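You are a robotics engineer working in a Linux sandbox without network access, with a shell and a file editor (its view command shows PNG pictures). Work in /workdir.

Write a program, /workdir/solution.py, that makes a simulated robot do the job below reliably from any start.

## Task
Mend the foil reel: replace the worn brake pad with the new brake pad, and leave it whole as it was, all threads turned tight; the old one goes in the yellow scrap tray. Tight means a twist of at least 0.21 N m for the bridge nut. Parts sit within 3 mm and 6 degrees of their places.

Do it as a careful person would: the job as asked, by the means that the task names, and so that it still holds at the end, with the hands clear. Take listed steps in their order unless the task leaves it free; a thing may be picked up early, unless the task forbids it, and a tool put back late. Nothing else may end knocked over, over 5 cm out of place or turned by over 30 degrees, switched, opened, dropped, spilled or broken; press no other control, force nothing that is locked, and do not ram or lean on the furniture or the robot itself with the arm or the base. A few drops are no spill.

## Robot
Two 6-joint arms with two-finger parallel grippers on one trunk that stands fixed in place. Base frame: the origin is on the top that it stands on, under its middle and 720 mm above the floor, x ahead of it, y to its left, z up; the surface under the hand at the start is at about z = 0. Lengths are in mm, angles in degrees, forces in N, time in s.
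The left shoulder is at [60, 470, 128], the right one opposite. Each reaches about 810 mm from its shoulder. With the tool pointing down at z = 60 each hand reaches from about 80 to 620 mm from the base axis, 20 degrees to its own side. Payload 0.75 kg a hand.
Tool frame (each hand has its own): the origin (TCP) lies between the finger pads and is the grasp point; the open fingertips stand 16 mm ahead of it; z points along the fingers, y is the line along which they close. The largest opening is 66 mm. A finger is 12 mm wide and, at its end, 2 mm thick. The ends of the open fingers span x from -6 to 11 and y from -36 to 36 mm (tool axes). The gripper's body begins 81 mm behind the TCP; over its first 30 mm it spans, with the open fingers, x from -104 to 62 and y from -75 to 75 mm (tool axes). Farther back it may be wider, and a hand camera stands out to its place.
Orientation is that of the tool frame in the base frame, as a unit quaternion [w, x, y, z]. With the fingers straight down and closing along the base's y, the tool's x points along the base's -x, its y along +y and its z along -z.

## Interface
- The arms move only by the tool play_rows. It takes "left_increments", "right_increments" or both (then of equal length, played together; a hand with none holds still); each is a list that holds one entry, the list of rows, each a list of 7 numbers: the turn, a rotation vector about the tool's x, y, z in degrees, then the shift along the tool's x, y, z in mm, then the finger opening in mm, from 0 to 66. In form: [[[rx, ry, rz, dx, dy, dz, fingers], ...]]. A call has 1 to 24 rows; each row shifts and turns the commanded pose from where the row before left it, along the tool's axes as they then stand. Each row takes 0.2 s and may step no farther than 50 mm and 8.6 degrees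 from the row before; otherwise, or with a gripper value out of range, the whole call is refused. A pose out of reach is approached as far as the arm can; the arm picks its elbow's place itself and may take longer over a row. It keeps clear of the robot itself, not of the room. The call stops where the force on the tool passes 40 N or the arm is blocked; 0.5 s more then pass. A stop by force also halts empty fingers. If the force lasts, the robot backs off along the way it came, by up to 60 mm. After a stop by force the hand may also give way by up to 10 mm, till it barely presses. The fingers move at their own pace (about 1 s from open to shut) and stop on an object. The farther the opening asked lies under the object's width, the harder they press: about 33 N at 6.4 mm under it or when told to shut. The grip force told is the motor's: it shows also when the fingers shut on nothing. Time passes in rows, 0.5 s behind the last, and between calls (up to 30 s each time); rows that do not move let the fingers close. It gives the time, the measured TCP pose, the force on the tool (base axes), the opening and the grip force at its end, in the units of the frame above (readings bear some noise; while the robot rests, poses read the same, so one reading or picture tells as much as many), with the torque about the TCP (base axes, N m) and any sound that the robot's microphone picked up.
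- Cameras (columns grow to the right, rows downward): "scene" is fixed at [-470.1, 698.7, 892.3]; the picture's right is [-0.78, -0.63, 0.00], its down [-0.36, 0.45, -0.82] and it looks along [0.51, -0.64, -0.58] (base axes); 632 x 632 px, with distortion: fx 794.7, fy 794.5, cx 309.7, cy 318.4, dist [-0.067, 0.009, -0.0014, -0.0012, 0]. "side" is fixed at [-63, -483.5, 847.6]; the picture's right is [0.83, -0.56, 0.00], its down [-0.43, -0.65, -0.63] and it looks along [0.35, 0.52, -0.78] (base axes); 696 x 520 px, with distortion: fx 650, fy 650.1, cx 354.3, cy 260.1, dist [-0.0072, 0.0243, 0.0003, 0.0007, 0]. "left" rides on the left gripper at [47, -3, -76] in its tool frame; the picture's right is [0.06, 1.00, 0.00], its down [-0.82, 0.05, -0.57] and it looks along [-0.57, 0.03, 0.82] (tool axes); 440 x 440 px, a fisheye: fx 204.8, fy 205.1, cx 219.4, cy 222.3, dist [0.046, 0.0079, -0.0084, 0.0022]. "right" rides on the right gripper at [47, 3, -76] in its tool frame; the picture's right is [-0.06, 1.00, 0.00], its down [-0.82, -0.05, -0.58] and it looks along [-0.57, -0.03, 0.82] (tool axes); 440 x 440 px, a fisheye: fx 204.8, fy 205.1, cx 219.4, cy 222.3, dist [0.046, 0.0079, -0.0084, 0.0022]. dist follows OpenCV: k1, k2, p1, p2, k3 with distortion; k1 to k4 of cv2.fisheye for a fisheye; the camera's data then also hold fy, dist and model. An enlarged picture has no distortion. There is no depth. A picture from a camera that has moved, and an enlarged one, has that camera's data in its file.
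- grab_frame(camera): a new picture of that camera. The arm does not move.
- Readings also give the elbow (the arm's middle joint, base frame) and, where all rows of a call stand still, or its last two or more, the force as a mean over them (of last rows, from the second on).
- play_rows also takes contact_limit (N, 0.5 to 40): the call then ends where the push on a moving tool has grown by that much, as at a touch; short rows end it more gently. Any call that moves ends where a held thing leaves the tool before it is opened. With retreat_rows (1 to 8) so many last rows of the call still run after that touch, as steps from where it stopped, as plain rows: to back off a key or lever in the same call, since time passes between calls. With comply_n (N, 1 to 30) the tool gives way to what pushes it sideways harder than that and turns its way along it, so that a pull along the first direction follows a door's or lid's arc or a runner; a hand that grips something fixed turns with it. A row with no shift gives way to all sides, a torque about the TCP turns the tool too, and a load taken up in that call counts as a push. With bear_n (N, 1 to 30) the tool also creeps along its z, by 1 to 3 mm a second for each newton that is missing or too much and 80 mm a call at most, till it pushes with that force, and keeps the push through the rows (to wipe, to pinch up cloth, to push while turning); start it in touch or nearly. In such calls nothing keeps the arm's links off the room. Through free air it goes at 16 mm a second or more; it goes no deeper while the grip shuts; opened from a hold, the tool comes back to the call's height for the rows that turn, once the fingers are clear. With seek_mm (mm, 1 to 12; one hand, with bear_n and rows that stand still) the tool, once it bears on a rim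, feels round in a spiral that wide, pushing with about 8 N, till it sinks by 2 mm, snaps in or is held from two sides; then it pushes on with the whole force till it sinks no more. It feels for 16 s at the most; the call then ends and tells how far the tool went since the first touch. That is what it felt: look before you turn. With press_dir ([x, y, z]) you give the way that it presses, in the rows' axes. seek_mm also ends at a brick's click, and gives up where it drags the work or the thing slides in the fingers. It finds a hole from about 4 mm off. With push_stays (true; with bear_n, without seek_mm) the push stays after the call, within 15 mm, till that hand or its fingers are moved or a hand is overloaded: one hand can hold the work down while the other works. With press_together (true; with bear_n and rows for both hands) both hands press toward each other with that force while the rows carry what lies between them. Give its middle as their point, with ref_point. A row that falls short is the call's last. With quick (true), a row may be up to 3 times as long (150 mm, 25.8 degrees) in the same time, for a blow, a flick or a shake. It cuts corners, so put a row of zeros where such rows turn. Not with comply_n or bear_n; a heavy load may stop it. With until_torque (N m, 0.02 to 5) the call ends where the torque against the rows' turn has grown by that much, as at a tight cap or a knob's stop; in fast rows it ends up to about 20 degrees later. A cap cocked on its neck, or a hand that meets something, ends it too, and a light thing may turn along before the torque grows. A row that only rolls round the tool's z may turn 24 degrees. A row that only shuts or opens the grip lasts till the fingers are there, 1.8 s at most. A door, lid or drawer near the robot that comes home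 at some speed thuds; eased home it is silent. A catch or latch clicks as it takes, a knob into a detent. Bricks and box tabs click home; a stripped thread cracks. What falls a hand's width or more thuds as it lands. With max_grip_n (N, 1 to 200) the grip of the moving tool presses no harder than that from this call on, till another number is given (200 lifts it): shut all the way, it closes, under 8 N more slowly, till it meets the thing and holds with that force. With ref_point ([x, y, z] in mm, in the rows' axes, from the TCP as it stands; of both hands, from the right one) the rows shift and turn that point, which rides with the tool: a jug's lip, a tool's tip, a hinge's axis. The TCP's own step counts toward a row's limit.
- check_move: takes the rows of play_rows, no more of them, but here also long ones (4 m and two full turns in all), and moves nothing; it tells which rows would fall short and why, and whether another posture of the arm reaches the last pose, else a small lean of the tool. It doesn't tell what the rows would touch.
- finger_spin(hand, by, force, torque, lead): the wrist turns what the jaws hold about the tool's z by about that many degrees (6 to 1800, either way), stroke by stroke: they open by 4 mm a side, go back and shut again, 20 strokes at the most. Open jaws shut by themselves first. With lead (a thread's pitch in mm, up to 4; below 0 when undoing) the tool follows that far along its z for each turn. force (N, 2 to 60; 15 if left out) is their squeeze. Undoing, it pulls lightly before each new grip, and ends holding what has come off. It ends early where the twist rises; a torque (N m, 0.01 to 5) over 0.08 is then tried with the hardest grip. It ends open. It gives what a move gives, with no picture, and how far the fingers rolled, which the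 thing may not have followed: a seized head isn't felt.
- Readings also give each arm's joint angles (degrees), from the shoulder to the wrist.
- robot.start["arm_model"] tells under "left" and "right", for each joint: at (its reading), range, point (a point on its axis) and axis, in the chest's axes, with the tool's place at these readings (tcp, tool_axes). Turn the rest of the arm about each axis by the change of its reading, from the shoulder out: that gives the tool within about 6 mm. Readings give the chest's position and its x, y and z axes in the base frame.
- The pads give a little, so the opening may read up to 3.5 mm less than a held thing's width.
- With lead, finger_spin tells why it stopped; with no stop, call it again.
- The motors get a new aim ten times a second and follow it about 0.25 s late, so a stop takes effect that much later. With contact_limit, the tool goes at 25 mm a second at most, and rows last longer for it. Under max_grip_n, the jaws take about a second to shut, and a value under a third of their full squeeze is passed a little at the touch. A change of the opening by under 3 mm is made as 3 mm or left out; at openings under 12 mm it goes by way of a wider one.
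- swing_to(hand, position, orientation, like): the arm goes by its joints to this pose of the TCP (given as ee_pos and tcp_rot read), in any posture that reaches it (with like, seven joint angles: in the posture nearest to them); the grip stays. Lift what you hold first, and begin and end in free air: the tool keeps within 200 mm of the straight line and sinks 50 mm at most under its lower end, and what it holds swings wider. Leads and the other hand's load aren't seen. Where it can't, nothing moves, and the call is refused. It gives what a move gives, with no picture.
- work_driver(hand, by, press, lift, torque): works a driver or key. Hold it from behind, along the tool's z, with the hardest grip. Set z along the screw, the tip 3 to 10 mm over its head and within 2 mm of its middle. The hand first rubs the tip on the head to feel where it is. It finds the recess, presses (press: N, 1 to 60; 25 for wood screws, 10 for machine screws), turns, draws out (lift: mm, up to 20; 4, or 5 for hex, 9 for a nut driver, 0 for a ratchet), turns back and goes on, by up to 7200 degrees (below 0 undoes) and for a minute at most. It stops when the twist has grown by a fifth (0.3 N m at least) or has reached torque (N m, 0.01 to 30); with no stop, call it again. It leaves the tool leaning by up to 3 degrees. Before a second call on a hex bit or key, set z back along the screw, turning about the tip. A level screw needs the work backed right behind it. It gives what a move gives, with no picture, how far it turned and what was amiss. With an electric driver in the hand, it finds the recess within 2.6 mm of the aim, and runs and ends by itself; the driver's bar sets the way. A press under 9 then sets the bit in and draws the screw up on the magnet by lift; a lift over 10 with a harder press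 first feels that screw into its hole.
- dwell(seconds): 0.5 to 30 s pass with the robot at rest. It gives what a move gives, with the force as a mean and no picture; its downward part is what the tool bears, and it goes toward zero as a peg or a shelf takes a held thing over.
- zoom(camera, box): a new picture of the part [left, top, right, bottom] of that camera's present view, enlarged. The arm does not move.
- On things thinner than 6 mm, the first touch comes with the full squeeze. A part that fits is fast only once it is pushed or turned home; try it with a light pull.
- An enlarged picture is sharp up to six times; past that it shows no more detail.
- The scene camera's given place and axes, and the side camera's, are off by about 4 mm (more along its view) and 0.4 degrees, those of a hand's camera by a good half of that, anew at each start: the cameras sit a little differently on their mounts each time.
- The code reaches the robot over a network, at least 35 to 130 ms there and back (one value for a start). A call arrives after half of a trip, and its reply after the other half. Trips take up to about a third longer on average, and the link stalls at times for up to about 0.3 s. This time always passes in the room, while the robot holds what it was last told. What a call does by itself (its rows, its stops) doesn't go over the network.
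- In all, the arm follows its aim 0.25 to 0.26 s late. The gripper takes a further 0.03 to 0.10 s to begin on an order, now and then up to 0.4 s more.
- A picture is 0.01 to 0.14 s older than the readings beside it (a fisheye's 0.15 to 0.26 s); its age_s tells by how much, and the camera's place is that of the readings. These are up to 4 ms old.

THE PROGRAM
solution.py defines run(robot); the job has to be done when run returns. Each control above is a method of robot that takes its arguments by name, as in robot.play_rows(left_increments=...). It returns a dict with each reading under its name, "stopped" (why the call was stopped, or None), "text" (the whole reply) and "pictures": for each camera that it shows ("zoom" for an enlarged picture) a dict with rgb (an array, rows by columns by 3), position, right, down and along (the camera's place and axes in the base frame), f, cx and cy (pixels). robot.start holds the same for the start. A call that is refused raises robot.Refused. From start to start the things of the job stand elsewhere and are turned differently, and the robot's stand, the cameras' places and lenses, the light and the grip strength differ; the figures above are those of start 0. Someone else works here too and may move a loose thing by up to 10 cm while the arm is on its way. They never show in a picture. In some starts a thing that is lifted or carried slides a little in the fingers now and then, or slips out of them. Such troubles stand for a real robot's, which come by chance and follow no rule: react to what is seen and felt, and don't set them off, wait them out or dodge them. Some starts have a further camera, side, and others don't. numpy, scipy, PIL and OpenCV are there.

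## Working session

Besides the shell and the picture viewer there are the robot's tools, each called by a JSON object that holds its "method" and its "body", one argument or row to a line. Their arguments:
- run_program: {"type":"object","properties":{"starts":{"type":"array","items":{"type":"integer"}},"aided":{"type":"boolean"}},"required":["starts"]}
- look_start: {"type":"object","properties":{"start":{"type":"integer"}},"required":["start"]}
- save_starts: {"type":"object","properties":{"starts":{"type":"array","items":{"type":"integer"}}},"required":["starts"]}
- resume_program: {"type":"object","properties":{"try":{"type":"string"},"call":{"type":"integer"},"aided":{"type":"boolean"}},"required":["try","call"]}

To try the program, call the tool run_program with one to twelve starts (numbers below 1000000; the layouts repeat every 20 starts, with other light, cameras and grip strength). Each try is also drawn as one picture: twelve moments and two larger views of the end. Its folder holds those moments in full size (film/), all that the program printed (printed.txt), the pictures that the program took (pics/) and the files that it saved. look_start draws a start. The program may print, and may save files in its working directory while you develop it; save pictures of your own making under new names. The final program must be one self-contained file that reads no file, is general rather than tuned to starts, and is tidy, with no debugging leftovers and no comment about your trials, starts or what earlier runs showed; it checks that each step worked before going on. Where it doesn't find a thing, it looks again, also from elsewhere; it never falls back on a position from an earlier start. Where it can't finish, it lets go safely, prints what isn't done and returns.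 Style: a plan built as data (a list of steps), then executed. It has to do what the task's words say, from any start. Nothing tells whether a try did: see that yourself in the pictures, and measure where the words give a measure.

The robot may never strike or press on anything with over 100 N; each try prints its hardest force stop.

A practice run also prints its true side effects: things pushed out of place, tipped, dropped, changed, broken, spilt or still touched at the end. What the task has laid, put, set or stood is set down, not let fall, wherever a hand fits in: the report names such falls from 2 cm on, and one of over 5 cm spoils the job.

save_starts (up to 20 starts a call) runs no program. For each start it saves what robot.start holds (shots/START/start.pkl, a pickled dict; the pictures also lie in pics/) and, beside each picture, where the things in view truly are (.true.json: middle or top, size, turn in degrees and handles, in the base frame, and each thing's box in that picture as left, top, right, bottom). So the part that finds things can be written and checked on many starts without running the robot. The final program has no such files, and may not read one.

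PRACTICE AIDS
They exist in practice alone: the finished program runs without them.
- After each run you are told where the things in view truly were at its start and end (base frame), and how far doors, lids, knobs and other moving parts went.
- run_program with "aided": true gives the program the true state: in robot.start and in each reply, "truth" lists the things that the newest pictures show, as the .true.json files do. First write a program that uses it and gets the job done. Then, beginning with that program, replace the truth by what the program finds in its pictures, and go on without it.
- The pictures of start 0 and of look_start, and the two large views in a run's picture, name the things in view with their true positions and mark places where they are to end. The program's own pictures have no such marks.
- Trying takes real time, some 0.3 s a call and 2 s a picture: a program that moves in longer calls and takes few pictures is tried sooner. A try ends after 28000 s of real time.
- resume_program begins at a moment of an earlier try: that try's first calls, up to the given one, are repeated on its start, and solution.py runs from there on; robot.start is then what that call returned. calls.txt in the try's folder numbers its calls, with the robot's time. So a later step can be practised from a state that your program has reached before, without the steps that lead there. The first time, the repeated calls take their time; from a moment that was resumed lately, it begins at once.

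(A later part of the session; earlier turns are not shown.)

```bash
cd /workdir; cat dev/src/e_plan.py
```

```text
# ---------------------------------------------------------------- what stands where, and the ways round it

OVER_REEL, OVER_TABLE, PLATE_TOP, TRAY_FLOOR = 150, 70, 7.5, 4

# A place for a part, the tool's pose that has it there, and the joint angles when it is raised by lift.
Stance = collections.namedtuple('Stance', 'cost arm spin place tool opening lift hover')


class Bulk:
    """Shapes at their poses, each grown by its own margin."""

    def __init__(self, items):
        self.balls = np.vstack([placed(np.vstack(shape.balls), T) + [0, 0, 0, margin]
                                for shape, T, margin in items if shape.balls])
        self.planes = stacked([E - [0, 0, 0, margin] for shape, T, margin in items for E in moved(shape.solids, T)])

    def room(self, other, T):
        """The distance that is left to other, which stands at T."""
        return min(clearance(placed(other.balls, T), self.planes), clearance(placed(self.balls, inv(T)), other.planes))


def cheapest(stances):
    """The first of stances that is good enough, else the cheapest, else None."""
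    best = None
    for stance in stances:
        if best is None or stance.cost < best.cost - .7:
            best = stance
        if best.cost < 1.5:
            break
    return best


def hand_bulk(opening, load=None):
    return Bulk([(hand_shape(opening), np.eye(4), 0)] + ([(load.shape, load.hold, 0)] if load else []))


class Bench:
    """What is known of the things on the table, and how the arms can get at them."""

    def __init__(self, arms):
        self.arms, self.stand, self.parts = arms, stand_shape(), all_parts()
        self.reel, self.leaflet, self.tray = fixtures()
        self.tried, self.failed = None, []  # the last tool pose that was made for, and those that came to nothing

    def things(self, but=None):
        """All that stand at a known place."""
        return [thing for thing in (self.reel, self.leaflet, self.tray, *self.parts.values())
                if thing.where not in (None, 'hand') and thing is not but]

    def found(self, thing, pose):
        if isinstance(thing, Bar) and abs(wrapped(yaw_of(pose) - yaw_of(thing.pose))) > 90:
            pose = spun(pose, 180)
        in_tray = thing.dropped and self.tray.distance(pose[:2, 3]) <= 0
        thing.pose, thing.where = pose, 'tray' if in_tray else 'astray' if pose[2, 3] > 1 else 'table'

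    def shapes(self, but=None):
        """Each thing's shape and pose, and the margin that the hands keep to it."""
        return [(self.stand, thing.pose, 2) if thing is self.reel else
                (thing.shape, thing.pose, 1 if thing.where == 'reel' else thing.margin) for thing in self.things(but)]

    def obstacles(self, arm, but=None, table=-3):
        room = Shape().drum(62, 0, 85).drum(45, 85, 450).drum(115, 0, 130, at=arm.chain.shoulder[:2])
        back = 560 if self.leaflet.pose is None else max(560, self.leaflet.pose[0, 3] + 100)
        other_hand = np.sort([-arm.sign * 260, -arm.sign * 600])
        room.solids += [box((-999, -999, -99), (999, 999, table)), box((back, -999, 0), (1999, 999, 999)),
                        box((0, other_hand[0], 180), (380, other_hand[1], 600))]
        return Bulk([(room, np.eye(4), 0)] + self.shapes(but))

    def blind(self, view, but=None, arm=None):
        """Tell a view what hides things in it."""
        shapes = [(shape, T) for shape, T, _ in self.shapes(but)]
        if arm and arm.load and arm.load is not but:
            shapes.append((arm.load.shape, arm.pose @ arm.load.hold))
        view.blinds = view.own_blinds + [E for shape, T in shapes for E in moved(shape.solids, inv(view.pose) @ T)]
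        return view

    # -- places

    def seat(self, part):
        return self.reel.pose @ part.seat

    def places(self, part, where, near):
        """Poses for a part on the reel, in the tray or on the table, each with a cost, the cheapest first."""
        if where == 'reel':
            return [(0, self.seat(part))]
        if where == 'tray':
            return [(np.hypot(x, y) / 4, self.tray.pose @ frame((x, y, TRAY_FLOOR)))
                    for x, y in sorted(itertools.product((0, 9, -9), (0, 18, -18)), key=np.linalg.norm)]
        grid = np.stack(np.meshgrid(np.arange(120., 401, 20), np.arange(-420., 421, 20)), -1).reshape(-1, 2)
        spots = []
        for yaw in part.resting_yaws:
            covered = grid[:, None] + np.linspace(-part.half, part.half, 7) @ rot((0, 0, yaw))[:2, :2].T
            spaces = [np.linalg.norm(covered - arm.chain.shoulder[:2], axis=2).min(1) - 150 for arm in self.arms]
            spaces += [np.linalg.norm(covered, axis=2).min(1) - 70]
            spaces += [thing.distance(covered).min(1) for thing in self.things(part)]
            space = np.min(spaces, 0) - part.radius
            cost = np.linalg.norm(grid - near[:2, 3], axis=1) / 40 + np.maximum(0, 70 - space) / 4
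            spots += [(c, frame((*xy, 0), (0, 0, yaw))) for c, xy in zip(cost[space > 30], grid[space > 30])]
        return sorted(spots, key=lambda spot: spot[0])

    def floor(self, xy):
        """The height at which a thing would lie at each of the points xy."""
        levels = [z * (thing.distance(xy) <= 0)
                  for thing, z in ((self.reel, PLATE_TOP), (self.tray, TRAY_FLOOR)) if thing.where]
        return np.max([np.zeros(len(xy))] + levels, 0)

    def spots(self, thing, low, high, mistakes=()):
        """The points between the corners low and high where a thing might lie."""
        xy = np.stack(np.meshgrid(*[np.arange(a, b + 1, thing.step) for a, b in zip(low, high)]), -1).reshape(-1, 2)
        feet = [((0, 0), 50)] + [(arm.chain.shoulder[:2], 90) for arm in self.arms] + [(T[:2, 3], 20) for T in mistakes]
        for middle, radius in feet:
            xy = xy[np.linalg.norm(xy - middle, axis=1) > radius]
        for other in self.things(thing):
            if other.where != 'reel' and not (thing.dropped and other in (self.reel, self.tray)):
                xy = xy[other.distance(xy) > .5 * thing.radius]
        return np.c_[xy, self.floor(xy)]

    def lift_at(self, part, place):
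        by_the_reel = self.reel.distance(place[:2, 3]) < 25 + part.radius
        return max(25, (OVER_REEL if by_the_reel else OVER_TABLE) - place[2, 3])

    # -- stances

    def stances(self, arm, part, hold, place, obstacles, spins, give=0):
        """The turns of place at which the arm can come from above with that hold. give eats into the margins."""
        hand, lift = hand_bulk(part.open), self.lift_at(part, place)
        for spin in spins:
            tool = spun(place, spin) @ inv(hold)
            if not (arm.may_reach(tool) and arm.may_reach(raised(tool, lift))):
                continue
            room = np.inf
            for height in np.arange(0, lift, 14):
                room = min(room, obstacles.room(hand, raised(tool, height)))
                if room < -give:
                    break
            q = None if room < -give else arm.joints_for(tool, None, 1 - give / 3)
            hover = None if q is None else arm.joints_for(raised(tool, lift), q, 1 - give / 3)
            if hover is None or clearance(arm.forearm(q), obstacles.planes) < 0:
                continue
            cost = max(0, 6 - room) + 2 * max(0, 3 - min(arm.leeway(q), arm.leeway(hover)))
            cost += 20 * sum(np.abs(gap(tool, T)).max() < 15 for T in self.failed)
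            yield Stance(cost, arm, spin, spun(place, spin), tool, part.open, lift, hover)

    def putting(self, arm, part, hold, places, give=0):
        """A cheap stance for putting a part down at one of places, or None."""
        obstacles, found = self.obstacles(arm, part), []
        for cost, place in places:
            stance = cheapest(self.stances(arm, part, hold, place, obstacles, part.spins, give))
            if stance:
                found.append(stance._replace(cost=stance.cost + cost))
                if stance.cost < 3 or len(found) == 8:
                    break
        return cheapest(found)

    def taking(self, part, start, places):
        """A cheap stance for taking a part at start with a hold that also serves at one of places, or None.
        It had best arrive there unturned."""
        best, obstacles = None, [self.obstacles(arm, part) for arm in self.arms]
        for (pitch, roll, yaw), (arm, around) in itertools.product(part.leans, zip(self.arms, obstacles)):
            hold, effort = part.hold_for(pitch, roll, yaw), abs(pitch) / 3 + 2 * abs(roll)
            if best and effort + places[0][0] + 2 > best.cost:
                break
            can_take = any(self.stances(arm, part, hold, start, around, part.spins))
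            put = can_take and self.putting(arm, part, hold, places)
            if put:
                take = cheapest(self.stances(arm, part, hold, start, around, [put.spin, *part.spins]))
                take = take._replace(cost=take.cost + put.cost + effort)
                best = take if best is None or take.cost < best.cost else best
        return best

    def relay(self, part, where, holder=None):
        """A spot on the table that a part can be brought to, and from there on to where."""
        goals, tried = self.places(part, where, part.pose), []
        for _, spot in self.places(part, 'table', goals[0][1]):
            if len(tried) < 12 and all(np.linalg.norm(gap(spot, T)[:3]) > 55 for T in tried):
                tried.append(spot)
                via = [(0, spot)]
                first_leg = self.putting(holder, part, part.hold, via) if holder else self.taking(part, part.pose, via)
                if first_leg and self.taking(part, spot, goals):
                    return via
        raise Trouble(f'there is no way to bring the {part.name} to the {where}')

    def sweep(self, nut):
        """The stances of the widest stroke that a hand can make round a nut on its stud, in anticlockwise order."""
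        place, best = upright(self.seat(nut), NUT_HOME), (0, [])
        for (pitch, _, _), arm in itertools.product(nut.leans, self.arms):
            if abs(pitch) > 40 or best[0] > (330 if pitch == 0 else 160) - 2 * abs(pitch):
                break
            run, hold = [], nut.hold_for(pitch, 0, 0)
            stances = list(self.stances(arm, nut, hold, place, self.obstacles(arm, nut), range(-180, 180, 10)))
            for stance in stances * 2:
                joined = run and stance.cost < 20 and 0 < arm.sign * (stance.hover[5] - run[-1].hover[5]) < 16
                run = run + [stance] if joined else [stance]
                merit = 10 * (len(run) - 1) - 2 * abs(pitch) - np.mean([stance.cost for stance in run])
                best = max(best, (merit, run), key=first)
        if len(best[1]) < 5:
            raise Trouble(f'no hand can turn the {nut.name}')
        return best[1]

    # -- ways

    def way(self, arm, goal):
        """Joint angles, row by row, that lead the arm and its load to goal clear of all things."""
        obstacles, hand = self.obstacles(arm, table=30), hand_bulk(max(arm.grip, round(arm.opening)), arm.load)

        def room(q):
            return min(obstacles.room(hand, arm.pose_at(q)), clearance(arm.forearm(q), obstacles.planes))

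        ends = [(arm.pose_at(q), room(q) - 1.5) for q in (arm.q, goal)]

        def needed(q):
            T = arm.pose_at(q)
            return min(14, *(at_end + np.linalg.norm(gap(T, end)[:3]) / 5 for end, at_end in ends))

        def clear(a, b):
            return all(room(q) > needed(q) for q in arm.swing([a, b], 15))

        if clear(arm.q, goal):
            return arm.swing([arm.q, goal])
        trees = [[arm.q]], [[goal]]  # the routes that are known to be clear from each end
        for via in filter(lambda via: room(via) > needed(via), arm.detours(goal)):
            out, back = links = [next((route for route in tree[:25] if clear(route[-1], via)), None) for tree in trees]
            if out and back:
                log('way', len(out), len(back), [len(t) for t in trees], [round(float(e[1]), 1) for e in ends])  #D
                return arm.swing(out + [via] + back[::-1])
            for tree, route in zip(trees, links):
                if route:
                    tree.append(route + [via])
        raise Trouble(f'the {arm.side} arm has no free way')
```

```bash
cd /workdir; cat dev/src/f_job.py
```

```text
# ---------------------------------------------------------------- the work

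TIGHT, TIGHT_ENOUGH = .35, .26  # N m: what is aimed at, and what will do if the fingers slip before


class Stroke:
    """A hand that turns a nut on its stud through an arc of stances. Angles count anticlockwise from the first."""

    def __init__(self, nut, stances):
        self.nut, self.first, self.arm, self.arc = nut, stances[0], stances[0].arm, 10 * (len(stances) - 1)
        self.hold, self.plumb = inv(self.first.tool) @ self.first.place, tilt_of(self.first.tool) > 179

    def tool(self, angle, rise=0):
        return upright(spun(self.first.place, angle), self.nut.pose[2, 3] + rise) @ inv(self.hold)

    @property
    def angle(self):
        rough = self.arm.sign * (self.arm.q[5] - self.first.hover[5])
        return rough + wrapped(yaw_of(inv(self.first.place) @ self.arm.pose @ self.hold) - rough)

    def swing(self, by, rise=0, press=0, pace=24, **options):
        if self.plumb:
            return self.arm.roll(by, rise, pace, **options)
        shares = np.linspace(0, 1, int(abs(by) / 6.5) + 2)[1:]
        goals = [self.tool(self.angle + share * by, share * rise - press) for share in shares]
        return self.arm.move(*goals, free=self.arm.grip > self.nut.width, **options)

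    def grip_at(self, angle, run_up=0):
        """Take the nut anew; gives the joints' friction as felt in a run-up with open fingers."""
        self.arm.set_grip(self.nut.open)
        self.swing(angle - run_up - self.angle)
        self.arm.settle(self.tool(self.angle), 1.2, 3)
        if run_up:
            self.swing(run_up)
        friction = self.arm.torque_about(self.nut.pose[:3, 3])
        self.arm.clamp(self.nut)
        return friction

    def turn(self, by, press=0, **options):
        """Turn the gripped nut and follow it along its thread; tells whether nothing held it up."""
        def height_after(angle):
            return np.clip(self.nut.pose[2, 3] + angle * THREAD_PITCH / 360, NUT_HOME, NUT_LOOSE)
        start = self.angle
        if press:
            self.arm.move(raised(self.arm.pose, -press), free=False)
        whole = self.swing(by, height_after(by) - self.nut.pose[2, 3], press, **options)
        self.nut.seat[2, 3] = self.nut.pose[2, 3] = height_after(self.angle - start)
        log('turn', by, whole, self.angle - start, self.nut.pose[2, 3], gap(self.arm.pose, self.tool(self.angle)), self.arm.opening, self.arm.torque_about(self.nut.pose[:3, 3]), self.arm.reply[self.arm.side + '_force'], truly(self.nut))  #D
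        return whole

    def comes_off(self):
        """Pull lightly at the nut; it is loose if it follows."""
        start = self.arm.pose
        self.arm.move(raised(start, 10), step=3, free=False)
        log('pull', 10, self.arm.pose[2, 3] - start[2, 3])  #D
        if self.arm.pose[2, 3] > start[2, 3] + 3.2:
            return True
        self.arm.move(start, step=3, free=False)
        return False

    def undo(self):
        for _ in range(4500 // self.arc):
            self.grip_at(0)
            self.turn(self.arc)
            if self.nut.pose[2, 3] >= NUT_LOOSE and self.comes_off():
                return
        raise Trouble(f'the {self.nut.name} does not come off')

    def comes_tight(self):
        """Go on in small steps with a fresh grip, till the twist is up or the fingers begin to slip."""
        friction, twists = self.grip_at(min(self.arc - 12, self.arc / 2 + 25), -10), []
        while len(twists) < 12:
            self.turn(-4)
            twists.append(self.arm.torque_about(self.nut.pose[:3, 3]) - friction)
            if twists[-1] > TIGHT or TIGHT_ENOUGH < max(twists[:-2], default=0) == max(twists):
                print(f'the {self.nut.name} is tight at {max(twists):.2f} N m')
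                return True
        return False

    def do_up(self):
        for _ in range(4500 // self.arc):
            self.grip_at(self.arc)
            height = self.nut.pose[2, 3]
            press = 2.5 if height > NUT_LOOSE - 2.5 else 0
            pace = 7 if height < NUT_HOME + .5 + self.arc * THREAD_PITCH / 360 else 24
            if not self.turn(-self.arc, press, pace=pace, until_torque=.12) and self.comes_tight():
                return
        raise Trouble(f'the {self.nut.name} does not come tight')


class Job:
    """Each step goes by what is known of the things, so that it can be taken up again after a trouble."""

    def __init__(self, robot):
        self.robot, self.arms = robot, [Arm(robot, side) for side in ('left', 'right')]
        self.bench = Bench(self.arms)
        self.cameras = {name: None for name in robot.start['pictures'] if name not in MOUNTS}
        self.stance = None  # the one under which a hand is at work

    # -- getting about

    def go(self, arm, q):
        for mover, goal in [(other, other.home) for other in self.arms if other is not arm and other.away] + [(arm, q)]:
            mover.run_joints(self.bench.way(mover, goal))

    def hover(self, stance):
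        self.stance = None
        self.bench.tried = stance.tool
        self.go(stance.arm, stance.hover)
        self.stance = stance

    def rise(self):
        """Straight up from the work."""
        arm, top = self.stance.arm, self.stance.tool[2, 3] + self.stance.lift
        if arm.pose[2, 3] < top:
            arm.move(raised(arm.pose, top - arm.pose[2, 3]), step=8, free=arm.load is None)

    def look_from(self, arm, p, yaw):
        """A view from above the point p, or from as near to it as the hand gets."""
        obstacles, hand = self.bench.obstacles(arm), hand_bulk(arm.grip, arm.load)
        for point in np.linspace(p, arm.pose_at(arm.home)[:3, 3], 16):
            q = arm.joints_for(downward(point, yaw), None, 1)
            if q is not None and obstacles.room(hand, arm.pose_at(q)) > 8:
                self.stance = None
                self.go(arm, q)
                break
        return arm.look()

    # -- finding

    def fixed_views(self):
        views = [View(self.robot.grab_frame(camera=name)['pictures'][name]) for name in self.cameras]
        for view, pose in zip(views, self.cameras.values()):
            if pose is not None:
                view.pose, view.doubt = pose, PLACED_CAMERA
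        return views

    def spotted(self, thing, views, low, high, mistakes=(), form=None):
        views = [self.bench.blind(view, thing) for view in views]
        quality, pose = search(views, form or thing, self.bench.spots(thing, low, high, mistakes))
        log('search', thing.name, len(views), form is not None, quality, None if pose is None else untwist(pose), truly(thing))  #D
        keep(thing, views)  #D
        return quality, pose

    def close_look(self, point, height):
        arm = self.arms[int(point[1] < 0)]
        return arm, self.look_from(arm, [point[0] + 20, point[1], height], 0)

    def borne_out(self, thing, pose):
        """Whether a look from close by shows a thing near pose."""
        xy = pose[:2, 3]
        _, view = self.close_look(xy, 105 + thing.half.max())
        forms = [thing, thing.on_side] if thing.on_side else [thing]
        quality, pose = max((self.spotted(thing, [view], xy - 25, xy + 25, form=form) for form in forms), key=first)
        if quality > .55:
            self.bench.found(thing, pose)
        return quality > .55

    def on_its_tip(self, arm, part, certainty):
        """Look for a part along its spindle or stud, and note whether it is on its seat or caught above it."""
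        seat, view = self.bench.seat(part), self.bench.blind(self.sight_reel(arm), part)
        fits = [Fit(view, part.shape, raised(seat, z), spread(.8, .8, 3, 2, 2, .3))
                for z in np.arange(0, part.mouth - seat[2, 3] + 3, 7)]
        fit = max(fits, key=lambda fit: fit.support * (fit.count > 25) + .1 * (fit is fits[0]))
        note(view, fit, 'tip', part.name, gap(fit.pose, seat), truly(part))  #D
        if fit.support < certainty:
            part.where, part.dropped = None, True
        elif np.linalg.norm(gap(fit.pose, seat)[:3]) > 6.5:
            part.pose, part.where = fit.pose, 'astray'
        else:
            part.pose, part.where = seat, 'reel'
        return part.where is not None

    def check_seat(self, arm, part):
        self.on_its_tip(arm, part, .4)
        if part.where != 'reel':
            raise Trouble(f'the {part.name} is not on its seat')

    def locate(self, thing, views):
        """Find a thing in these views, or else in new ones from one lookout after another."""
        bench, mistakes, hand_views = self.bench, [], []
        fields = [((0, -460), (760 if thing is bench.leaflet else 600, 460))]
        if thing.pose is not None:
            fields.insert(0, (thing.pose[:2, 3] - 130, thing.pose[:2, 3] + 130))
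        if thing.dropped and bench.reel.distance(thing.pose[:2, 3]) < 10:
            arm, _ = self.close_look(bench.seat(thing)[:2, 3], 190)
            if self.on_its_tip(arm, thing, .55):
                return
        for lookout in [None, *itertools.product(LOOKOUTS, self.arms)]:
            if lookout:
                (x, y, yaw), arm = lookout
                hand_views.append(self.look_from(arm, (x, arm.sign * y, 230), arm.sign * yaw))
                views = hand_views[-3:] + self.fixed_views()
            for field in fields:
                quality, pose = self.spotted(thing, views, *field, mistakes)
                if thing in (bench.reel, bench.leaflet):
                    if quality > .47:
                        return bench.found(thing, pose)
                elif quality > .3:
                    if self.borne_out(thing, pose):
                        return
                    mistakes.append(pose)
        raise Trouble(f'the {thing.name} is nowhere to be seen')

    def survey(self):
        bench, reel = self.bench, self.bench.reel
        for arm in self.arms:
            if arm.away:
                arm.run_joints(arm.swing([arm.q, arm.drawn_up(arm.q, 8), arm.drawn_up(arm.home, 20), arm.home]))
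            if not arm.find_mount():
                print(f'the {arm.side} fingers do not show well; their camera is taken to sit as usual')
        views = self.fixed_views()
        self.locate(reel, views)
        for name, view in zip(self.cameras, views):
            fit = Fit(view, reel.shape, reel.pose, view.doubt_at(reel.pose), WIDE)
            if fit.support > .5:
                self.cameras[name] = reel.pose @ inv(fit.pose) @ view.pose
        for part in bench.parts.values():
            if part.name != 'new pad':
                part.pose, part.where = bench.seat(part), 'reel'
        views = []
        for arm in self.arms:
            for x, y, z, yaw in REEL_LOOKOUTS:
                view = self.look_from(arm, reel.pose[:3, 3] + [x, arm.sign * y, z], arm.sign * yaw)
                if not arm.learn(view, reel.shape, reel.pose):
                    raise Trouble(f'the {arm.side} hand does not see the reel')
                views.append(view)
        self.rest()
        views += self.fixed_views()
        for thing in (bench.leaflet, bench.tray, bench.parts['new pad']):
            self.locate(thing, views)

    def sight_reel(self, arm):
        """Learn from the reel where the hand is, and see how its load sits."""
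        view, reel = arm.look(), self.bench.reel
        if not arm.learn(self.bench.blind(view, reel, arm), self.bench.stand, reel.pose):
            raise Trouble(f'the {arm.side} hand does not see the reel')
        if arm.load:
            arm.see_load(view)
        return view

    def sight(self, arm, thing):
        """See from close by where a loose thing lies; gives how far that is from where it was thought to be."""
        view, guess = self.bench.blind(arm.look(), thing, arm), thing.pose
        if thing.where != 'astray':
            guess = upright(guess, self.bench.floor(guess[None, :2, 3])[0] * (thing is not self.bench.tray))
        form, A = thing.on_side if thing.toppled else thing, np.kron(np.eye(2), guess[:3, :3].T)
        fit = Fit(view, form.shape, guess, A @ spread(8, 8, 2.5, 1, 1, 6 if len(form.yaws) > 1 else .1) @ A.T, WIDE)
        note(view, fit, 'sight', thing.name, gap(fit.pose, thing.pose), untwist(fit.pose), truly(thing))  #D
        if fit.support < .4:
            thing.where, thing.dropped = None, thing.where == 'astray'
            raise Trouble(f'the {thing.name} is not where it was')
        moved_by, thing.pose = np.linalg.norm(gap(fit.pose, thing.pose)[:3]), fit.pose
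        return moved_by

    # -- taking and putting

    def take(self, part, where):
        bench = self.bench
        places = bench.places(part, where, part.pose)
        stance = bench.taking(part, part.pose, places)
        if part.toppled and not stance:
            part.pose = part.pose @ frame((0, 0, part.height), (0, 180, 0))  # its two ends are alike
            stance = bench.taking(part, part.pose, places)
        stance = stance or bench.taking(part, part.pose, bench.relay(part, where))
        arm, hold = stance.arm, inv(stance.tool) @ part.pose
        log('take', part.name, arm.side, stance.cost, stance.spin, yaw_of(stance.tool), 180 - tilt_of(stance.tool), stance.hover)  #D
        arm.set_grip(part.open)
        self.hover(stance)
        for height in (stance.lift, part.height - part.grip + 10):
            if height < stance.lift:
                arm.move(raised(part.pose, height) @ inv(hold))
            if part.where == 'reel':
                self.sight_reel(arm)
            elif self.sight(arm, part) > 15:
                return self.rise()
        arm.settle(raised(part.pose, height) @ inv(hold), 1, 3)
        arm.move(part.pose @ inv(hold), step=5)
        arm.settle(part.pose @ inv(hold), .9, 3)
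        log('at', gap(arm.pose, part.pose @ inv(hold)))  #D
        arm.clamp(part)
        self.lift_off(arm, part, hold)

    def lift_off(self, arm, part, hold):
        arm.load, part.where, part.hold, part.dropped = part, 'hand', hold, False
        self.rise()
        arm.see_load(arm.look())

    def sinks(self, arm, part, place, within):
        """Lower the held part to place; tells whether it came that near to it."""
        for push in (3, 8):
            arm.move(raised(place, -push) @ inv(part.hold), step=4, free=False)
            log('sink', place[2, 3], push, gap(arm.pose @ part.hold, place), arm.reply[arm.side + '_force'])  #D
            if (arm.pose @ part.hold)[2, 3] < place[2, 3] + within:
                return True
        return False

    def enters(self, arm, part, mouth):
        """Lower the held part onto the tip at mouth, stirring it if it catches; tells whether it went on."""
        for depth, stir in ((6.5, 0), (6.5, 3), (10, 4.5)):
            low = raised(mouth, -depth) @ inv(part.hold)
            arm.move(*[shifted(low, shift) for shift in ring(0, 0, stir, 0, 8) if stir], low, step=2, free=False)
            log('enter', depth, stir, gap(arm.pose @ part.hold, mouth), arm.reply[arm.side + '_force'], truly(part))  #D
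            if (arm.pose @ part.hold)[2, 3] < mouth[2, 3] - 3.3:
                if not isinstance(part, Bar):
                    return True
                self.sight_reel(arm)
                return tilt_of(arm.pose @ part.hold) < 2.5  # an end that is caught tips it in the fingers
        return False

    def slide_on(self, arm, part, place):
        """Find the tip that the part goes onto, and lead the part down to its seat."""
        mouth, seat = raised(place, part.mouth - place[2, 3]), place[2, 3]
        self.sight_reel(arm)
        for nudge in NUDGES:
            arm.move(shifted(mouth, (*nudge, 5)) @ inv(part.hold), step=8)
            self.sight_reel(arm)
            arm.settle(shifted(mouth, (*nudge, 4)) @ inv(part.hold), .45, 14)
            log('mouth', nudge, gap(arm.pose @ part.hold, mouth), truly(part))  #D
            if self.enters(arm, part, shifted(mouth, (*nudge, 0))):
                break
        else:
            raise Trouble(f'the {part.name} does not go on')
        for z in [*np.arange(part.mouth - 22, seat + 8, -20), seat]:
            if not self.sinks(arm, part, raised(place, z - seat), 2.8 if isinstance(part, Nut) else 3.5):
                raise Trouble(f'the {part.name} sticks')

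    def put(self, part, where):
        bench, arm = self.bench, next(arm for arm in self.arms if arm.load is part)
        stance = bench.putting(arm, part, part.hold, bench.places(part, where, part.pose), 2)
        if not stance and where != 'table':
            where, stance = 'table', bench.putting(arm, part, part.hold, bench.relay(part, where, arm), 2)
        if not stance:
            raise Trouble(f'there is no place for the {part.name}')
        log('put', part.name, where, arm.side, stance.cost, stance.spin, untwist(stance.place), yaw_of(stance.tool), stance.hover)  #D
        self.hover(stance)
        if where == 'reel':
            self.slide_on(arm, part, stance.place)
        else:
            if where == 'tray' and self.sight(arm, bench.tray) > 6:
                return
            arm.see_load(arm.look())
            arm.move(raised(stance.place, 18) @ inv(part.hold))
            arm.settle(raised(stance.place, 18) @ inv(part.hold), 1.2, 2)
            if not self.sinks(arm, part, stance.place, 5):
                raise Trouble(f'something is under the {part.name}')
            arm.ease()
        arm.load, part.pose, part.where = None, stance.place, where
        arm.set_grip(part.open)
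        self.rise()
        if where == 'reel':
            self.check_seat(arm, part)
        else:
            self.sight(arm, part)

    def at_nut(self, nut, end):
        """Bring a hand round a nut on its stud, at the first or the last stance of its stroke."""
        stances = self.bench.sweep(nut)
        stroke, arm = Stroke(nut, stances), stances[0].arm
        log('sweep', nut.name, arm.side, stroke.arc, 180 - tilt_of(stances[0].tool), stances[0].hover, stances[-1].hover)  #D
        arm.set_grip(nut.open)
        self.hover(stances[end])
        self.check_seat(arm, nut)
        arm.move(stroke.tool(stroke.angle, 16))
        arm.settle(stroke.tool(stroke.angle, 16), 1, 3)
        arm.move(stroke.tool(stroke.angle), step=5)
        return stroke

    # -- steps

    def bring(self, name, where):
        part = self.bench.parts[name]
        for _ in range(12):
            for thing in (part, self.bench.tray):
                if thing.where is None:
                    self.locate(thing, self.fixed_views() + [arm.look() for arm in self.arms])
            if part.where == where:
                return
            goal = 'table' if part.toppled else where
            if part.where == 'hand':
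                self.put(part, goal)
            elif part.where == 'reel' and isinstance(part, Nut):
                stroke = self.at_nut(part, 0)
                stroke.undo()
                self.lift_off(stroke.arm, part, stroke.hold)
            else:
                self.take(part, goal)
        raise Trouble(f'the {name} does not get there')

    def tighten(self, name):
        self.bring(name, 'reel')
        nut = self.bench.parts[name]
        stroke = self.at_nut(nut, -1)
        stroke.do_up()
        stroke.arm.set_grip(nut.open)
        self.rise()
        self.check_seat(stroke.arm, nut)
        if nut.pose[2, 3] > NUT_HOME + 3:
            self.bring(name, 'table')
            raise Trouble(f'the {name} jammed before it was down on the bar')

    def rest(self):
        self.stance = None
        for arm in self.arms:
            if arm.away:
                arm.run_joints(self.bench.way(arm, arm.home))

    # -- troubles

    def recover(self):
        """Note what has left a hand, and get the hand at work clear."""
        for arm in self.arms:
            if arm.load:
                arm.read(self.robot.dwell(seconds=1))
            if arm.load and not arm.holds(arm.load):
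                arm.load.pose, arm.load.dropped = upright(arm.pose @ arm.load.hold, 0), True
                arm.load.where = arm.load = self.bench.tried = None
        if self.bench.tried is not None:
            self.bench.failed.append(self.bench.tried)
        if self.stance:
            arm = self.stance.arm
            if not arm.load:
                arm.set_grip(min(FULL_OPEN, max(self.stance.opening, arm.grip)))
            self.rise()
        self.stance = self.bench.tried = None

    def give_up(self):
        """Set down what a hand still holds, and get both hands clear."""
        for arm in self.arms:
            if arm.load:
                carry_out(self, ('bring', arm.load.name, 'table'))
        carry_out(self, ('rest',))


NUDGES = [(0, 0), (0, 0), (0, 0), (1.2, 0), (-1.2, 0), (0, 1.2), (0, -1.2)]
REEL_LOOKOUTS = [(10, 130, 205, 0), (10, 90, 185, -40), (10, 80, 170, 20)]  # from the reel, toward the hand's side
LOOKOUTS = [(230, 200, -60), (330, 260, 0), (200, 250, 90), (300, 120, 150), (380, 330, -100)]

PLAN = [
    ('survey',),
    ('bring', 'left nut', 'table'),
    ('bring', 'right nut', 'table'),
    ('bring', 'bridge bar', 'table'),
    ('bring', 'spring', 'table'),
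    ('bring', 'flange', 'table'),
    ('bring', 'foil roll', 'table'),
    ('bring', 'hub', 'table'),
    ('bring', 'worn pad', 'tray'),
    ('bring', 'new pad', 'reel'),
    ('bring', 'hub', 'reel'),
    ('bring', 'foil roll', 'reel'),
    ('bring', 'flange', 'reel'),
    ('bring', 'spring', 'reel'),
    ('bring', 'bridge bar', 'reel'),
    ('bring', 'left nut', 'reel'),
    ('tighten', 'left nut'),
    ('bring', 'right nut', 'reel'),
    ('tighten', 'right nut'),
    ('rest',),
]


def carry_out(job, step, tries=8):
    job.bench.failed.clear()
    for attempt in range(tries):
        try:
            if attempt:
                job.recover()
            getattr(job, step[0])(*step[1:])
            return True
        except (Trouble, job.robot.Refused) as trouble:
            print(f'{" ".join(step)}: {trouble}')
    return False


def run(robot):
    job = Job(robot)
    for i, step in enumerate(PLAN):
        if not carry_out(job, step):
            job.give_up()
            print('Not done:', '; '.join(' '.join(step) for step in PLAN[i:]))
            return
    print('The reel is mended.')
```

```bash
cd /workdir; cat dev/tail.py; cat dev/ed.py; ls runs | tail -30; nproc
```

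```text
# ================= development tail
import sys, os, pickle
sys.path.insert(0, '/workdir/dev')
import h as H
DEV = dict(tap=None, n=0, t0=time.process_time(), f=None)
NAMES = {'reel': 'bridge bar', 'scrap tray': 'yellow', 'left nut': 'nut', 'right nut': 'nut', 'new pad': 'new brake', 'worn pad': 'worn'}

def fmt(a):
    if isinstance(a, (float, np.floating)): return f'{a:.2f}'
    if isinstance(a, np.ndarray): return '[' + ' '.join(f'{x:.1f}' for x in a.ravel()) + ']'
    return str(a)

def log(*a):
    tap = DEV['tap']
    line = (f'#{tap.n} ' if tap else '') + ' '.join(map(fmt, a))
    if DEV['f']: DEV['f'].write(line + '\n'); DEV['f'].flush()
    elif DEV.get('echo'): sys.stdout.write(line + '\n')

def truly(thing):
    tap = DEV['tap']
    if not tap or not tap.truth: return ''
    key = NAMES.get(thing.name, thing.name)
    return 'T' + str([(t.get('centre'), t.get('yaw'), t.get('tilt')) for t in tap.truth if key in t['name']])

def note(view, fit, *a):
    DEV['n'] += 1
    tap = DEV['tap']; name = f'{tap.n if tap else 0:04d}_{a[0]}'
    log(*a, f'sup {fit.support:.2f} n {fit.count}')
    if tap:
        os.makedirs('fits', exist_ok=True)
        cv2.imwrite(f'fits/{name}.jpg', H.draw(view, [fit], 2)[:, :, ::-1], [1, 80])
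        pickle.dump((a, dict(view.__dict__, rgb=None), cv2.imencode('.png', tap.pic['rgb'])[1], fit.pose), open(f'fits/{name}.pkl', 'wb'))

def trace(arm, attempt, miss, size):
    if DEV['tap']:
        with open('settle.txt', 'a') as f: f.write(' '.join(f'{x:.3f}' for x in [DEV['tap'].n, arm.sign, attempt, arm.load is not None, size, *miss, *arm.aim, *arm.q, *arm.trail]) + '\n')

def keep(thing, views):
    pass

_print = print
def print(*a):
    _print(*a); log('PRINT', *a)

def run(robot):
    robot = DEV['tap'] = H.Tap(robot); DEV['f'] = open('log.txt', 'w')
    first, job = 0, None
    if RESUME:
        first, job = H.load(robot, RESUME)
    exec(PATCH)
    job = job or Job(robot)
    for i, step in list(enumerate(PLAN))[first:STOP]:
        log('=====', i, step, 't', job.arms[0].reply['time_s'], job.arms[1].reply['time_s'], 'cpu', time.process_time() - DEV['t0'])
        ok = carry_out(job, step)
        if not ok:
            print('Not done:', '; '.join(' '.join(step) for step in PLAN[i:]))
            job.give_up()
            return
        H.save(robot, f'{i + 1:02d}', (i + 1, job))
    print('The reel is mended.' if STOP is None else 'stopped as asked', 'cpu', round(time.process_time() - DEV['t0']))

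FAULTS = {}
_lift_off = Job.lift_off
def lift_off(self, arm, part, hold):
    if FAULTS.get(part.name) and (part.where == 'reel' or FAULTS[part.name][0] < 0):
        h = abs(FAULTS[part.name].pop(0))
        arm.load, part.where, part.hold, part.dropped = part, 'hand', hold, False
        arm.move(raised(arm.pose, h), step=8, free=False)
        arm.set_grip(part.width + 3); arm.set_grip(max(part.width - 9, 12.5)); arm.look()
        print('TEST drop', part.name, h, truly(part))
        raise Trouble('test drop')
    _lift_off(self, arm, part, hold)
Job.lift_off = lift_off
def sub(f,a,b,n=1):
    p='/workdir/dev/src/'+f; s=open(p).read()
    assert s.count(a)==n,(f,a,s.count(a)); open(p,'w').write(s.replace(a,b))
def cut(f,a,b,new):
    p='/workdir/dev/src/'+f; s=open(p).read()
    assert s.count(a)==1,(f,a,s.count(a)); i=s.index(a); j=s.index(b,i+1) if b else len(s)
    open(p,'w').write(s[:i]+new+s[j:])
015_start6
016_start6
017_start6
018_start6
019_start6
020_start6
021_start6
022_start0
022_start12
022_start19
022_start6
023_start100
023_start102
023_start108
023_start111
023_start112
023_start114
023_start115
023_start119
024_start121
024_start123
024_start124
024_start125
024_start127
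024_start129
025_start125
026_start130
026_start133
026_start136
026_start137
2
```

```bash
cd /workdir; for d in runs/02[234]_*; do echo "== $d"; grep -h PRINT $d/log.txt 2>/dev/null | grep -v 'is tight' ; done; ls runs/024_start121; cat dev/h.py
```

```text
== runs/022_start0
#101 PRINT bring right nut table: the right hand does not see the reel
#401 PRINT bring flange reel: the flange is not where it was
#592 PRINT bring right nut reel: the right arm was stopped in row 7 (right hand): the held thing left the tool
#623 PRINT bring right nut reel: the right nut is not where it was
== runs/022_start12
#275 PRINT bring hub table: the left arm was stopped in row 9 (left hand): the held thing left the tool
#293 PRINT bring worn pad tray: the fingers do not hold the worn pad
#306 PRINT bring worn pad tray: the fingers do not hold the worn pad
#318 PRINT bring worn pad tray: the fingers do not hold the worn pad
#331 PRINT bring worn pad tray: the fingers do not hold the worn pad
#341 PRINT bring worn pad tray: the fingers do not hold the worn pad
#355 PRINT bring worn pad tray: the fingers do not hold the worn pad
#355 PRINT Not done: bring worn pad tray; bring new pad reel; bring hub reel; bring foil roll reel; bring flange reel; bring spring reel; bring bridge bar reel; bring left nut reel; tighten left nut; bring right nut reel; tighten right nut; rest
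== runs/022_start19
#139 PRINT bring left nut table: the fingers do not hold the left nut
#144 PRINT bring left nut table: the left nut is not where it was
#317 PRINT bring bridge bar table: the right arm has no free way
#317 PRINT bring bridge bar table: the right arm has no free way
#317 PRINT bring bridge bar table: the right arm has no free way
#317 PRINT bring bridge bar table: the right arm has no free way
#317 PRINT bring bridge bar table: the right arm has no free way
#317 PRINT bring bridge bar table: the right arm has no free way
#317 PRINT Not done: bring bridge bar table; bring spring table; bring flange table; bring foil roll table; bring hub table; bring worn pad tray; bring new pad reel; bring hub reel; bring foil roll reel; bring flange reel; bring spring reel; bring bridge bar reel; bring left nut reel; tighten left nut; bring right nut reel; tighten right nut; rest
== runs/022_start6
#285 PRINT bring worn pad tray: the worn pad does not get there
#364 PRINT bring foil roll reel: the foil roll is not where it was
#480 PRINT bring bridge bar reel: the bridge bar sticks
#688 PRINT The reel is mended. cpu 54
== runs/023_start100
#324 PRINT bring hub reel: the hub is not where it was
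#640 PRINT The reel is mended. cpu 51
== runs/023_start102
#114 PRINT bring left nut table: the left arm was stopped in row 6 (left hand): the held thing left the tool
#225 PRINT bring right nut table: the right arm was stopped in row 6 (right hand): the held thing left the tool
#429 PRINT bring new pad reel: the new pad is not where it was
#766 PRINT tighten left nut: the left nut is not down on the bar
#916 PRINT The reel is mended. cpu 58
== runs/023_start108
#121 PRINT bring right nut table: the right arm was stopped in row 6 (right hand): the held thing left the tool
#366 PRINT bring flange reel: the flange is not where it was
#384 PRINT bring flange reel: the left arm has no free way
#385 PRINT bring flange reel: the left arm has no free way
#635 PRINT The reel is mended. cpu 81
== runs/023_start111
#39 PRINT survey: the reel is nowhere to be seen
#77 PRINT survey: the reel is nowhere to be seen
#115 PRINT survey: the reel is nowhere to be seen
#345 PRINT bring foil roll table: the left arm was stopped in row 9 (left hand): the held thing left the tool
#390 PRINT bring hub table: the left arm was stopped in row 7 (left hand): the held thing left the tool
#836 PRINT The reel is mended. cpu 260
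== runs/023_start112
#641 PRINT The reel is mended. cpu 44
== runs/023_start114
#315 PRINT bring new pad reel: the new pad is not home
#329 PRINT bring new pad reel: the left arm was stopped in row 9 (left hand): the held thing left the tool
#504 PRINT bring bridge bar reel: the bridge bar is not where it was
#725 PRINT The reel is mended. cpu 48
== runs/023_start115
#88 PRINT bring left nut table: the left arm was stopped in row 4 (left hand): the held thing left the tool
#117 PRINT bring left nut table: the left arm was stopped in row 1 (left hand): the held thing left the tool
#136 PRINT bring left nut table: the left arm was stopped in row 6 (left hand): the held thing left the tool
#774 PRINT tighten left nut: the left nut is not down on the bar
#928 PRINT tighten right nut: the right nut is not down on the bar
#932 PRINT tighten right nut: the right nut is not where it was
#949 PRINT tighten right nut: the right arm was stopped in row 4 (right hand): the held thing left the tool
#968 PRINT tighten right nut: the right arm was stopped in row 4 (right hand): the held thing left the tool
#990 PRINT tighten right nut: the right arm was stopped in row 4 (right hand): the held thing left the tool
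#1010 PRINT tighten right nut: the right arm was stopped in row 4 (right hand): the held thing left the tool
#1032 PRINT tighten right nut: the right arm was stopped in row 4 (right hand): the held thing left the tool
#1055 PRINT tighten right nut: the right arm was stopped in row 4 (right hand): the held thing left the tool
#1055 PRINT Not done: tighten right nut; rest
#1057 PRINT bring right nut table: the right nut has left the fingers
#1141 PRINT bring right nut table: the right nut is nowhere to be seen
#1219 PRINT bring right nut table: the right nut is nowhere to be seen
#1295 PRINT bring right nut table: the right nut is nowhere to be seen
#1377 PRINT bring right nut table: the right nut is nowhere to be seen
#1459 PRINT bring right nut table: the right nut is nowhere to be seen
#1543 PRINT bring right nut table: the right nut is nowhere to be seen
#1621 PRINT bring right nut table: the right nut is nowhere to be seen
== runs/023_start119
#96 PRINT bring left nut table: the left arm was stopped in row 5 (left hand): the held thing left the tool
#121 PRINT bring left nut table: the left arm was stopped in row 6 (left hand): the held thing left the tool
#143 PRINT bring left nut table: the left arm was stopped in row 6 (left hand): the held thing left the tool
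#185 PRINT bring right nut table: the fingers do not hold the right nut
#751 PRINT tighten left nut: the left nut is not down on the bar
#894 PRINT tighten right nut: the right nut is not down on the bar
#916 PRINT The reel is mended. cpu 83
== runs/024_start121
#747 PRINT The reel is mended. cpu 67
== runs/024_start123
#555 PRINT tighten left nut: the left arm was stopped in row 12 (left hand): the held thing left the tool
#584 PRINT bring right nut reel: the right nut is not where it was
#678 PRINT The reel is mended. cpu 66
== runs/024_start124
#656 PRINT The reel is mended. cpu 60
== runs/024_start125
#651 PRINT The reel is mended. cpu 63
== runs/024_start127
#624 PRINT The reel is mended. cpu 60
== runs/024_start129
#563 PRINT bring right nut reel: the right arm was stopped in row 5 (right hand): the held thing left the tool
#655 PRINT The reel is mended. cpu 60
calls.txt
checkpoints.txt
ck_01.pkl
ck_02.pkl
ck_03.pkl
ck_04.pkl
ck_05.pkl
ck_06.pkl
ck_07.pkl
ck_08.pkl
ck_09.pkl
ck_10.pkl
ck_11.pkl
ck_12.pkl
ck_13.pkl
ck_14.pkl
ck_15.pkl
ck_16.pkl
ck_17.pkl
ck_18.pkl
ck_19.pkl
ck_20.pkl
film
film.png
fits
log.txt
pics
printed.txt
settle.txt
solution.py
tap.txt
# development harness: call counting, logging, checkpoints
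import sys,pickle,os,time,json
import numpy as np,cv2
np.set_printoptions(precision=2,suppress=True,linewidth=200)
class Tap:
    def __init__(s,robot,n=0): s._r=robot; s.n=n; s.start=robot.start; s.Refused=robot.Refused; s.pic=None; s.truth=robot.start.get('truth'); s.f=open('tap.txt','w')
    def __getattr__(s,k):
        if k.startswith('_'): raise AttributeError(k)
        def call(**a):
            try: r=getattr(s._r,k)(**a)
            except s._r.Refused as e:
                s.n+=1; s.f.write(f'== {s.n} {k} REFUSED {e}\n'); raise
            s.n+=1
            s.f.write(f'== {s.n} {k} { {x:(y if not x.endswith("increments") else len(y[0])) for x,y in a.items()} } stopped={r["stopped"]}\n{r["text"]}\n'); s.f.flush()
            if r.get('truth'): s.truth=r['truth']
            if r.get('pictures'): s.pic=list(r['pictures'].values())[0]
            return r
        return call
class P(pickle.Pickler):
    def persistent_id(s,o): return 'robot' if isinstance(o,Tap) else None
def save(tap,name,obj):
    with open(f'ck_{name}.pkl','wb') as f: P(f).dump((tap.n,obj))
    open('checkpoints.txt','a').write(f'{name} call {tap.n}\n')
def load(tap,path):
    class U(pickle.Unpickler):
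        def persistent_load(s,i): return tap
    n,obj=U(open(path,'rb')).load()
    if tap is not None: tap.n=n
    return obj
def draw(view,fits,k=2,raw=None):
    from lib import apply
    im=cv2.resize(np.clip(view.rgb,0,255).astype(np.uint8),None,fx=k,fy=k,interpolation=cv2.INTER_CUBIC)
    for f in fits:
        if f is None or not f.count: continue
        uv=view.project(apply(f.seen,f.points)) if hasattr(f,'seen') else view.pixels(apply(f.pose,f.points))
        for u,p in zip(uv,f.matches):
            cv2.circle(im,tuple(int(x) for x in ((u+.5)*k-.5)*8),6,(0,255,0) if p>.5 else (255,0,255),-1,cv2.LINE_AA,3)
    return im
def montage(ims,cols,name):
    ims=list(ims); H=max(i.shape[0] for i in ims); W=max(i.shape[1] for i in ims)
    ims=[cv2.copyMakeBorder(i,0,H-i.shape[0],0,W-i.shape[1],0) for i in ims]
    while len(ims)%cols: ims.append(np.zeros_like(ims[0]))
    cv2.imwrite(name,np.vstack([np.hstack(ims[i:i+cols]) for i in range(0,len(ims),cols)])[:,:,::-1])
def brief(r,h):
    return f"t={r['time_s']} stop={r['stopped']} F={r[h+'_force']} T={r[h+'_ft_torque']} open={r[h+'_opening']} gf={r[h+'_gripper_force']} q={r[h+'_joint angles']} "+' | '.join(l for l in r['text'].split('\n') if not l.startswith(('left_','right_','time_s','chest')) and 'joints allow' not in l)
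```

```bash
cd /workdir; awk -F'[# ]' '$2>=520 && $2<=580' runs/024_start123/log.txt | cut -c1-260; grep -A14 '^== 555 ' runs/024_start123/tap.txt | cut -c1-300
```

```text
#520 clamp left nut 26.90 32.50
#522 turn -330 True -329.91 128.35 [-0.8 -0.0 -2.6 0.1 -0.5 -0.0] 26.90 0.11 [-0.5, 1.6, 6.1] T[([280.0, 130.0, 135.0], -16.0, 0), ([334.0, 339.0, 7.0], -46.0, 0)]
#527 clamp left nut 26.90 27.00
#529 turn -330 True -329.22 127.21 [-0.5 -0.0 -0.1 -0.5 -0.1 0.0] 26.90 0.13 [-1.4, -1.1, 5.0] T[([280.0, 130.0, 134.0], 13.0, 0), ([334.0, 339.0, 7.0], -46.0, 0)]
#533 clamp left nut 26.90 26.60
#535 turn -330 True -328.98 126.07 [-0.5 0.0 -0.5 -0.4 0.3 -0.0] 26.90 0.04 [-1.2, 0.2, 7.2] T[([280.0, 130.0, 133.0], 43.0, 0), ([334.0, 339.0, 7.0], -46.0, 0)]
#539 clamp left nut 26.90 26.30
#540 turn -330 True -329.39 124.93 [0.1 -0.4 1.7 -0.5 0.0 0.0] 26.70 0.08 [1.4, -2.5, -0.6] T[([280.0, 130.0, 131.0], 73.0, 0), ([334.0, 339.0, 7.0], -46.0, 0)]
#544 clamp left nut 26.90 26.90
#545 turn -330 True -329.60 123.78 [0.1 -0.4 0.4 0.0 0.2 -0.0] 26.90 0.09 [0.6, 0.0, 4.7] T[([280.0, 130.0, 130.0], 103.0, 0), ([334.0, 339.0, 7.0], -46.0, 0)]
#548 clamp left nut 26.90 26.80
#549 turn -330 True -328.72 122.64 [-0.4 -0.1 -1.6 0.2 0.2 -0.0] 26.90 0.10 [0.9, -1.9, 3.0] T[([280.0, 130.0, 129.0], 134.0, 0), ([334.0, 339.0, 7.0], -46.0, 0)]
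#554 clamp left nut 26.90 26.40
#555 PRINT tighten left nut: the left arm was stopped in row 12 (left hand): the held thing left the tool
#557 sweep left nut left 310 0.00 [57.2 9.1 89.6 0.4 80.7 -164.5] [57.2 9.1 89.6 0.4 80.7 145.5]
#560 learn left [-0.5 -0.4 -0.0 -0.0 0.1 -0.1] sup 0.80 n 245
#560 tip left nut [-0.1 -0.7 1.3 2.5 -0.1 0.0] T[([280.0, 130.0, 128.0], -63.0, 0), ([334.0, 339.0, 7.0], -46.0, 0)] sup 0.75 n 71
#564 clamp left nut 27.10 26.80
#565 turn -310 False -31.60 122.53 [-4.9 -7.7 -1.7 -1.1 0.1 -0.0] 23.50 -0.20 [0.2, -3.8, -4.4] T[([280.0, 130.0, 128.0], -69.0, 0), ([334.0, 339.0, 7.0], -46.0, 0)]
#572 clamp left nut 27.10 27.60
#573 turn -4 True -3.41 122.52 [-1.0 0.3 -2.6 0.3 0.3 0.0] 27.10 0.33 [-2.7, 1.6, 0.4] T[([280.0, 130.0, 128.0], -69.0, 0), ([334.0, 339.0, 7.0], -46.0, 0)]
#574 turn -4 True -4.11 122.50 [-1.4 1.1 -2.5 0.5 0.4 0.0] 26.70 0.20 [-3.0, 3.5, 0.0] T[([280.0, 130.0, 128.0], -69.0, 0), ([334.0, 339.0, 7.0], -46.0, 0)]
#575 turn -4 True -3.79 122.49 [-1.3 1.2 -2.6 0.5 0.4 0.0] 26.20 0.13 [-1.4, 2.6, 1.8] T[([280.0, 130.0, 128.0], -69.0, 0), ([334.0, 339.0, 7.0], -46.0, 0)]
#576 turn -4 True -3.69 122.48 [-0.7 0.5 -2.3 0.4 0.3 -0.0] 26.20 0.33 [-1.9, 0.9, 0.5] T[([280.0, 130.0, 128.0], -69.0, 0), ([334.0, 339.0, 7.0], -46.0, 0)]
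#577 turn -4 True -3.64 122.47 [-1.1 0.8 -2.2 0.5 0.4 -0.0] 26.20 0.46 [-3.0, 4.6, 0.1] T[([280.0, 130.0, 128.0], -69.0, 0), ([334.0, 339.0, 7.0], -46.0, 0)]
#577 PRINT the left nut is tight at 0.35 N m
#580 learn left [-0.2 -0.6 0.2 -0.1 0.0 -0.0] sup 0.77 n 215
#580 tip left nut [-0.3 0.6 0.5 -0.4 -0.6 0.0] T[([280.0, 130.0, 128.0], -69.0, 0), ([334.0, 339.0, 7.0], -46.0, 0)] sup 0.76 n 40
#580 ===== 17 ('bring', 'right nut', 'reel') t 899.20 757.10 cpu 60.29
#580 take right nut left 3.86 0 -0.00 0.44 [25.8 -4.7 122.9 0.5 60.6 24.0]
#580 way 1 1 [1, 1] [14.7, 42.9]
== 555 play_rows {'left_increments': 14, 'until_torque': 0.12} stopped=stopped in row 12 (left hand): the held thing left the tool; the commanded pose is now the measured one
time_s: 866.6
left_ee_pos: [291.9, 135.1, 144.3]
left_tcp_rot: [0.008, 0.996, 0.089, 0.013]
left_force: [-0.6, -0.4, -1.3]
left_ft_torque: [0.05, -0.03, -0.05]
left_opening: 18.9
left_gripper_force: 0.4
left_joint angles: [55.7, 9.9, 0.0, 93.5, -0.9, 75.1, -113.9]
left_elbow: [122.0, 379.1, 412.9]
right_ee_pos: [240.2, -392.9, 225.4]
right_tcp_rot: [0.013, -0.259, 0.966, 0.01]
right_force: [-0.5, -0.8, 0.5]
right_ft_torque: [-0.02, 0.01, -0.03]
right_opening: 49.8
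```

```bash
cd /workdir; grep -n 'left the tool' runs/026_start130/log.txt; grep -B12 -A3 -m2 'left the tool' runs/026_start130/log.txt | cut -c1-260
```

```text
45:#96 PRINT bring left nut table: the left arm was stopped in row 5 (left hand): the held thing left the tool
51:#108 PRINT bring left nut table: the left arm was stopped in row 5 (left hand): the held thing left the tool
#69 clamp left nut 26.20 32.50
#70 turn 320 True 319.54 129.50 [-0.0 -0.2 -1.4 0.2 0.1 -0.0] 26.20 -0.06 [-0.9, 1.8, -0.5] T[([180.0, 30.0, 136.0], -16.0, 0), ([180.0, -130.0, 129.0], -90.0, 0)]
#71 pull 10 11.48
#75 PRINT TEST drop left nut 30 T[([180.0, 30.0, 136.0], -15.0, 0), ([180.0, -130.0, 129.0], -90.0, 0)]
#75 PRINT bring left nut table: test drop
#84 learn left [-0.4 -0.4 0.4 -0.0 0.0 -0.1] sup 0.68 n 314
#84 tip left nut [-0.5 -0.1 2.6 -0.3 -2.8 0.0] T[([180.0, 30.0, 136.0], -15.0, 0), ([180.0, -130.0, 129.0], -90.0, 0)] sup 0.77 n 68
#84 sweep left nut left 320 0.00 [73.7 19.7 74.5 0.1 88.0 -162.4] [73.7 19.7 74.4 0.2 88.0 157.6]
#84 way 2 1 [4, 3] [27.8, 9.8]
#87 learn left [0.3 -0.2 -0.6 0.1 0.0 -0.0] sup 0.72 n 194
#87 tip left nut [0.2 -0.5 0.9 2.0 1.8 -0.0] T[([180.0, 30.0, 136.0], -15.0, 0), ([180.0, -130.0, 129.0], -90.0, 0)] sup 0.70 n 72
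#95 clamp left nut 26.60 32.50
#96 PRINT bring left nut table: the left arm was stopped in row 5 (left hand): the held thing left the tool
#98 sweep left nut left 310 0.00 [73.7 19.8 74.4 0.1 88.0 -152.4] [73.7 19.8 74.4 0.2 88.0 157.6]
#98 way 1 1 [2, 1] [5.7, 9.7]
#100 learn left [0.4 -0.1 0.1 0.1 0.0 0.0] sup 0.70 n 249
#100 tip left nut [0.0 -0.2 1.0 0.9 1.0 -0.0] T[([180.0, 30.0, 136.0], -14.0, 0), ([180.0, -130.0, 129.0], -90.0, 0)] sup 0.73 n 71
#107 clamp left nut 26.90 27.40
#108 PRINT bring left nut table: the left arm was stopped in row 5 (left hand): the held thing left the tool
#110 sweep left nut left 300 0.00 [73.7 19.8 74.3 0.1 88.1 -142.4] [73.7 19.9 74.3 0.2 88.1 157.6]
#110 way 2 1 [3, 2] [7.6, 9.8]
#112 learn left [0.2 -0.1 -0.0 0.1 0.0 0.0] sup 0.71 n 227
```

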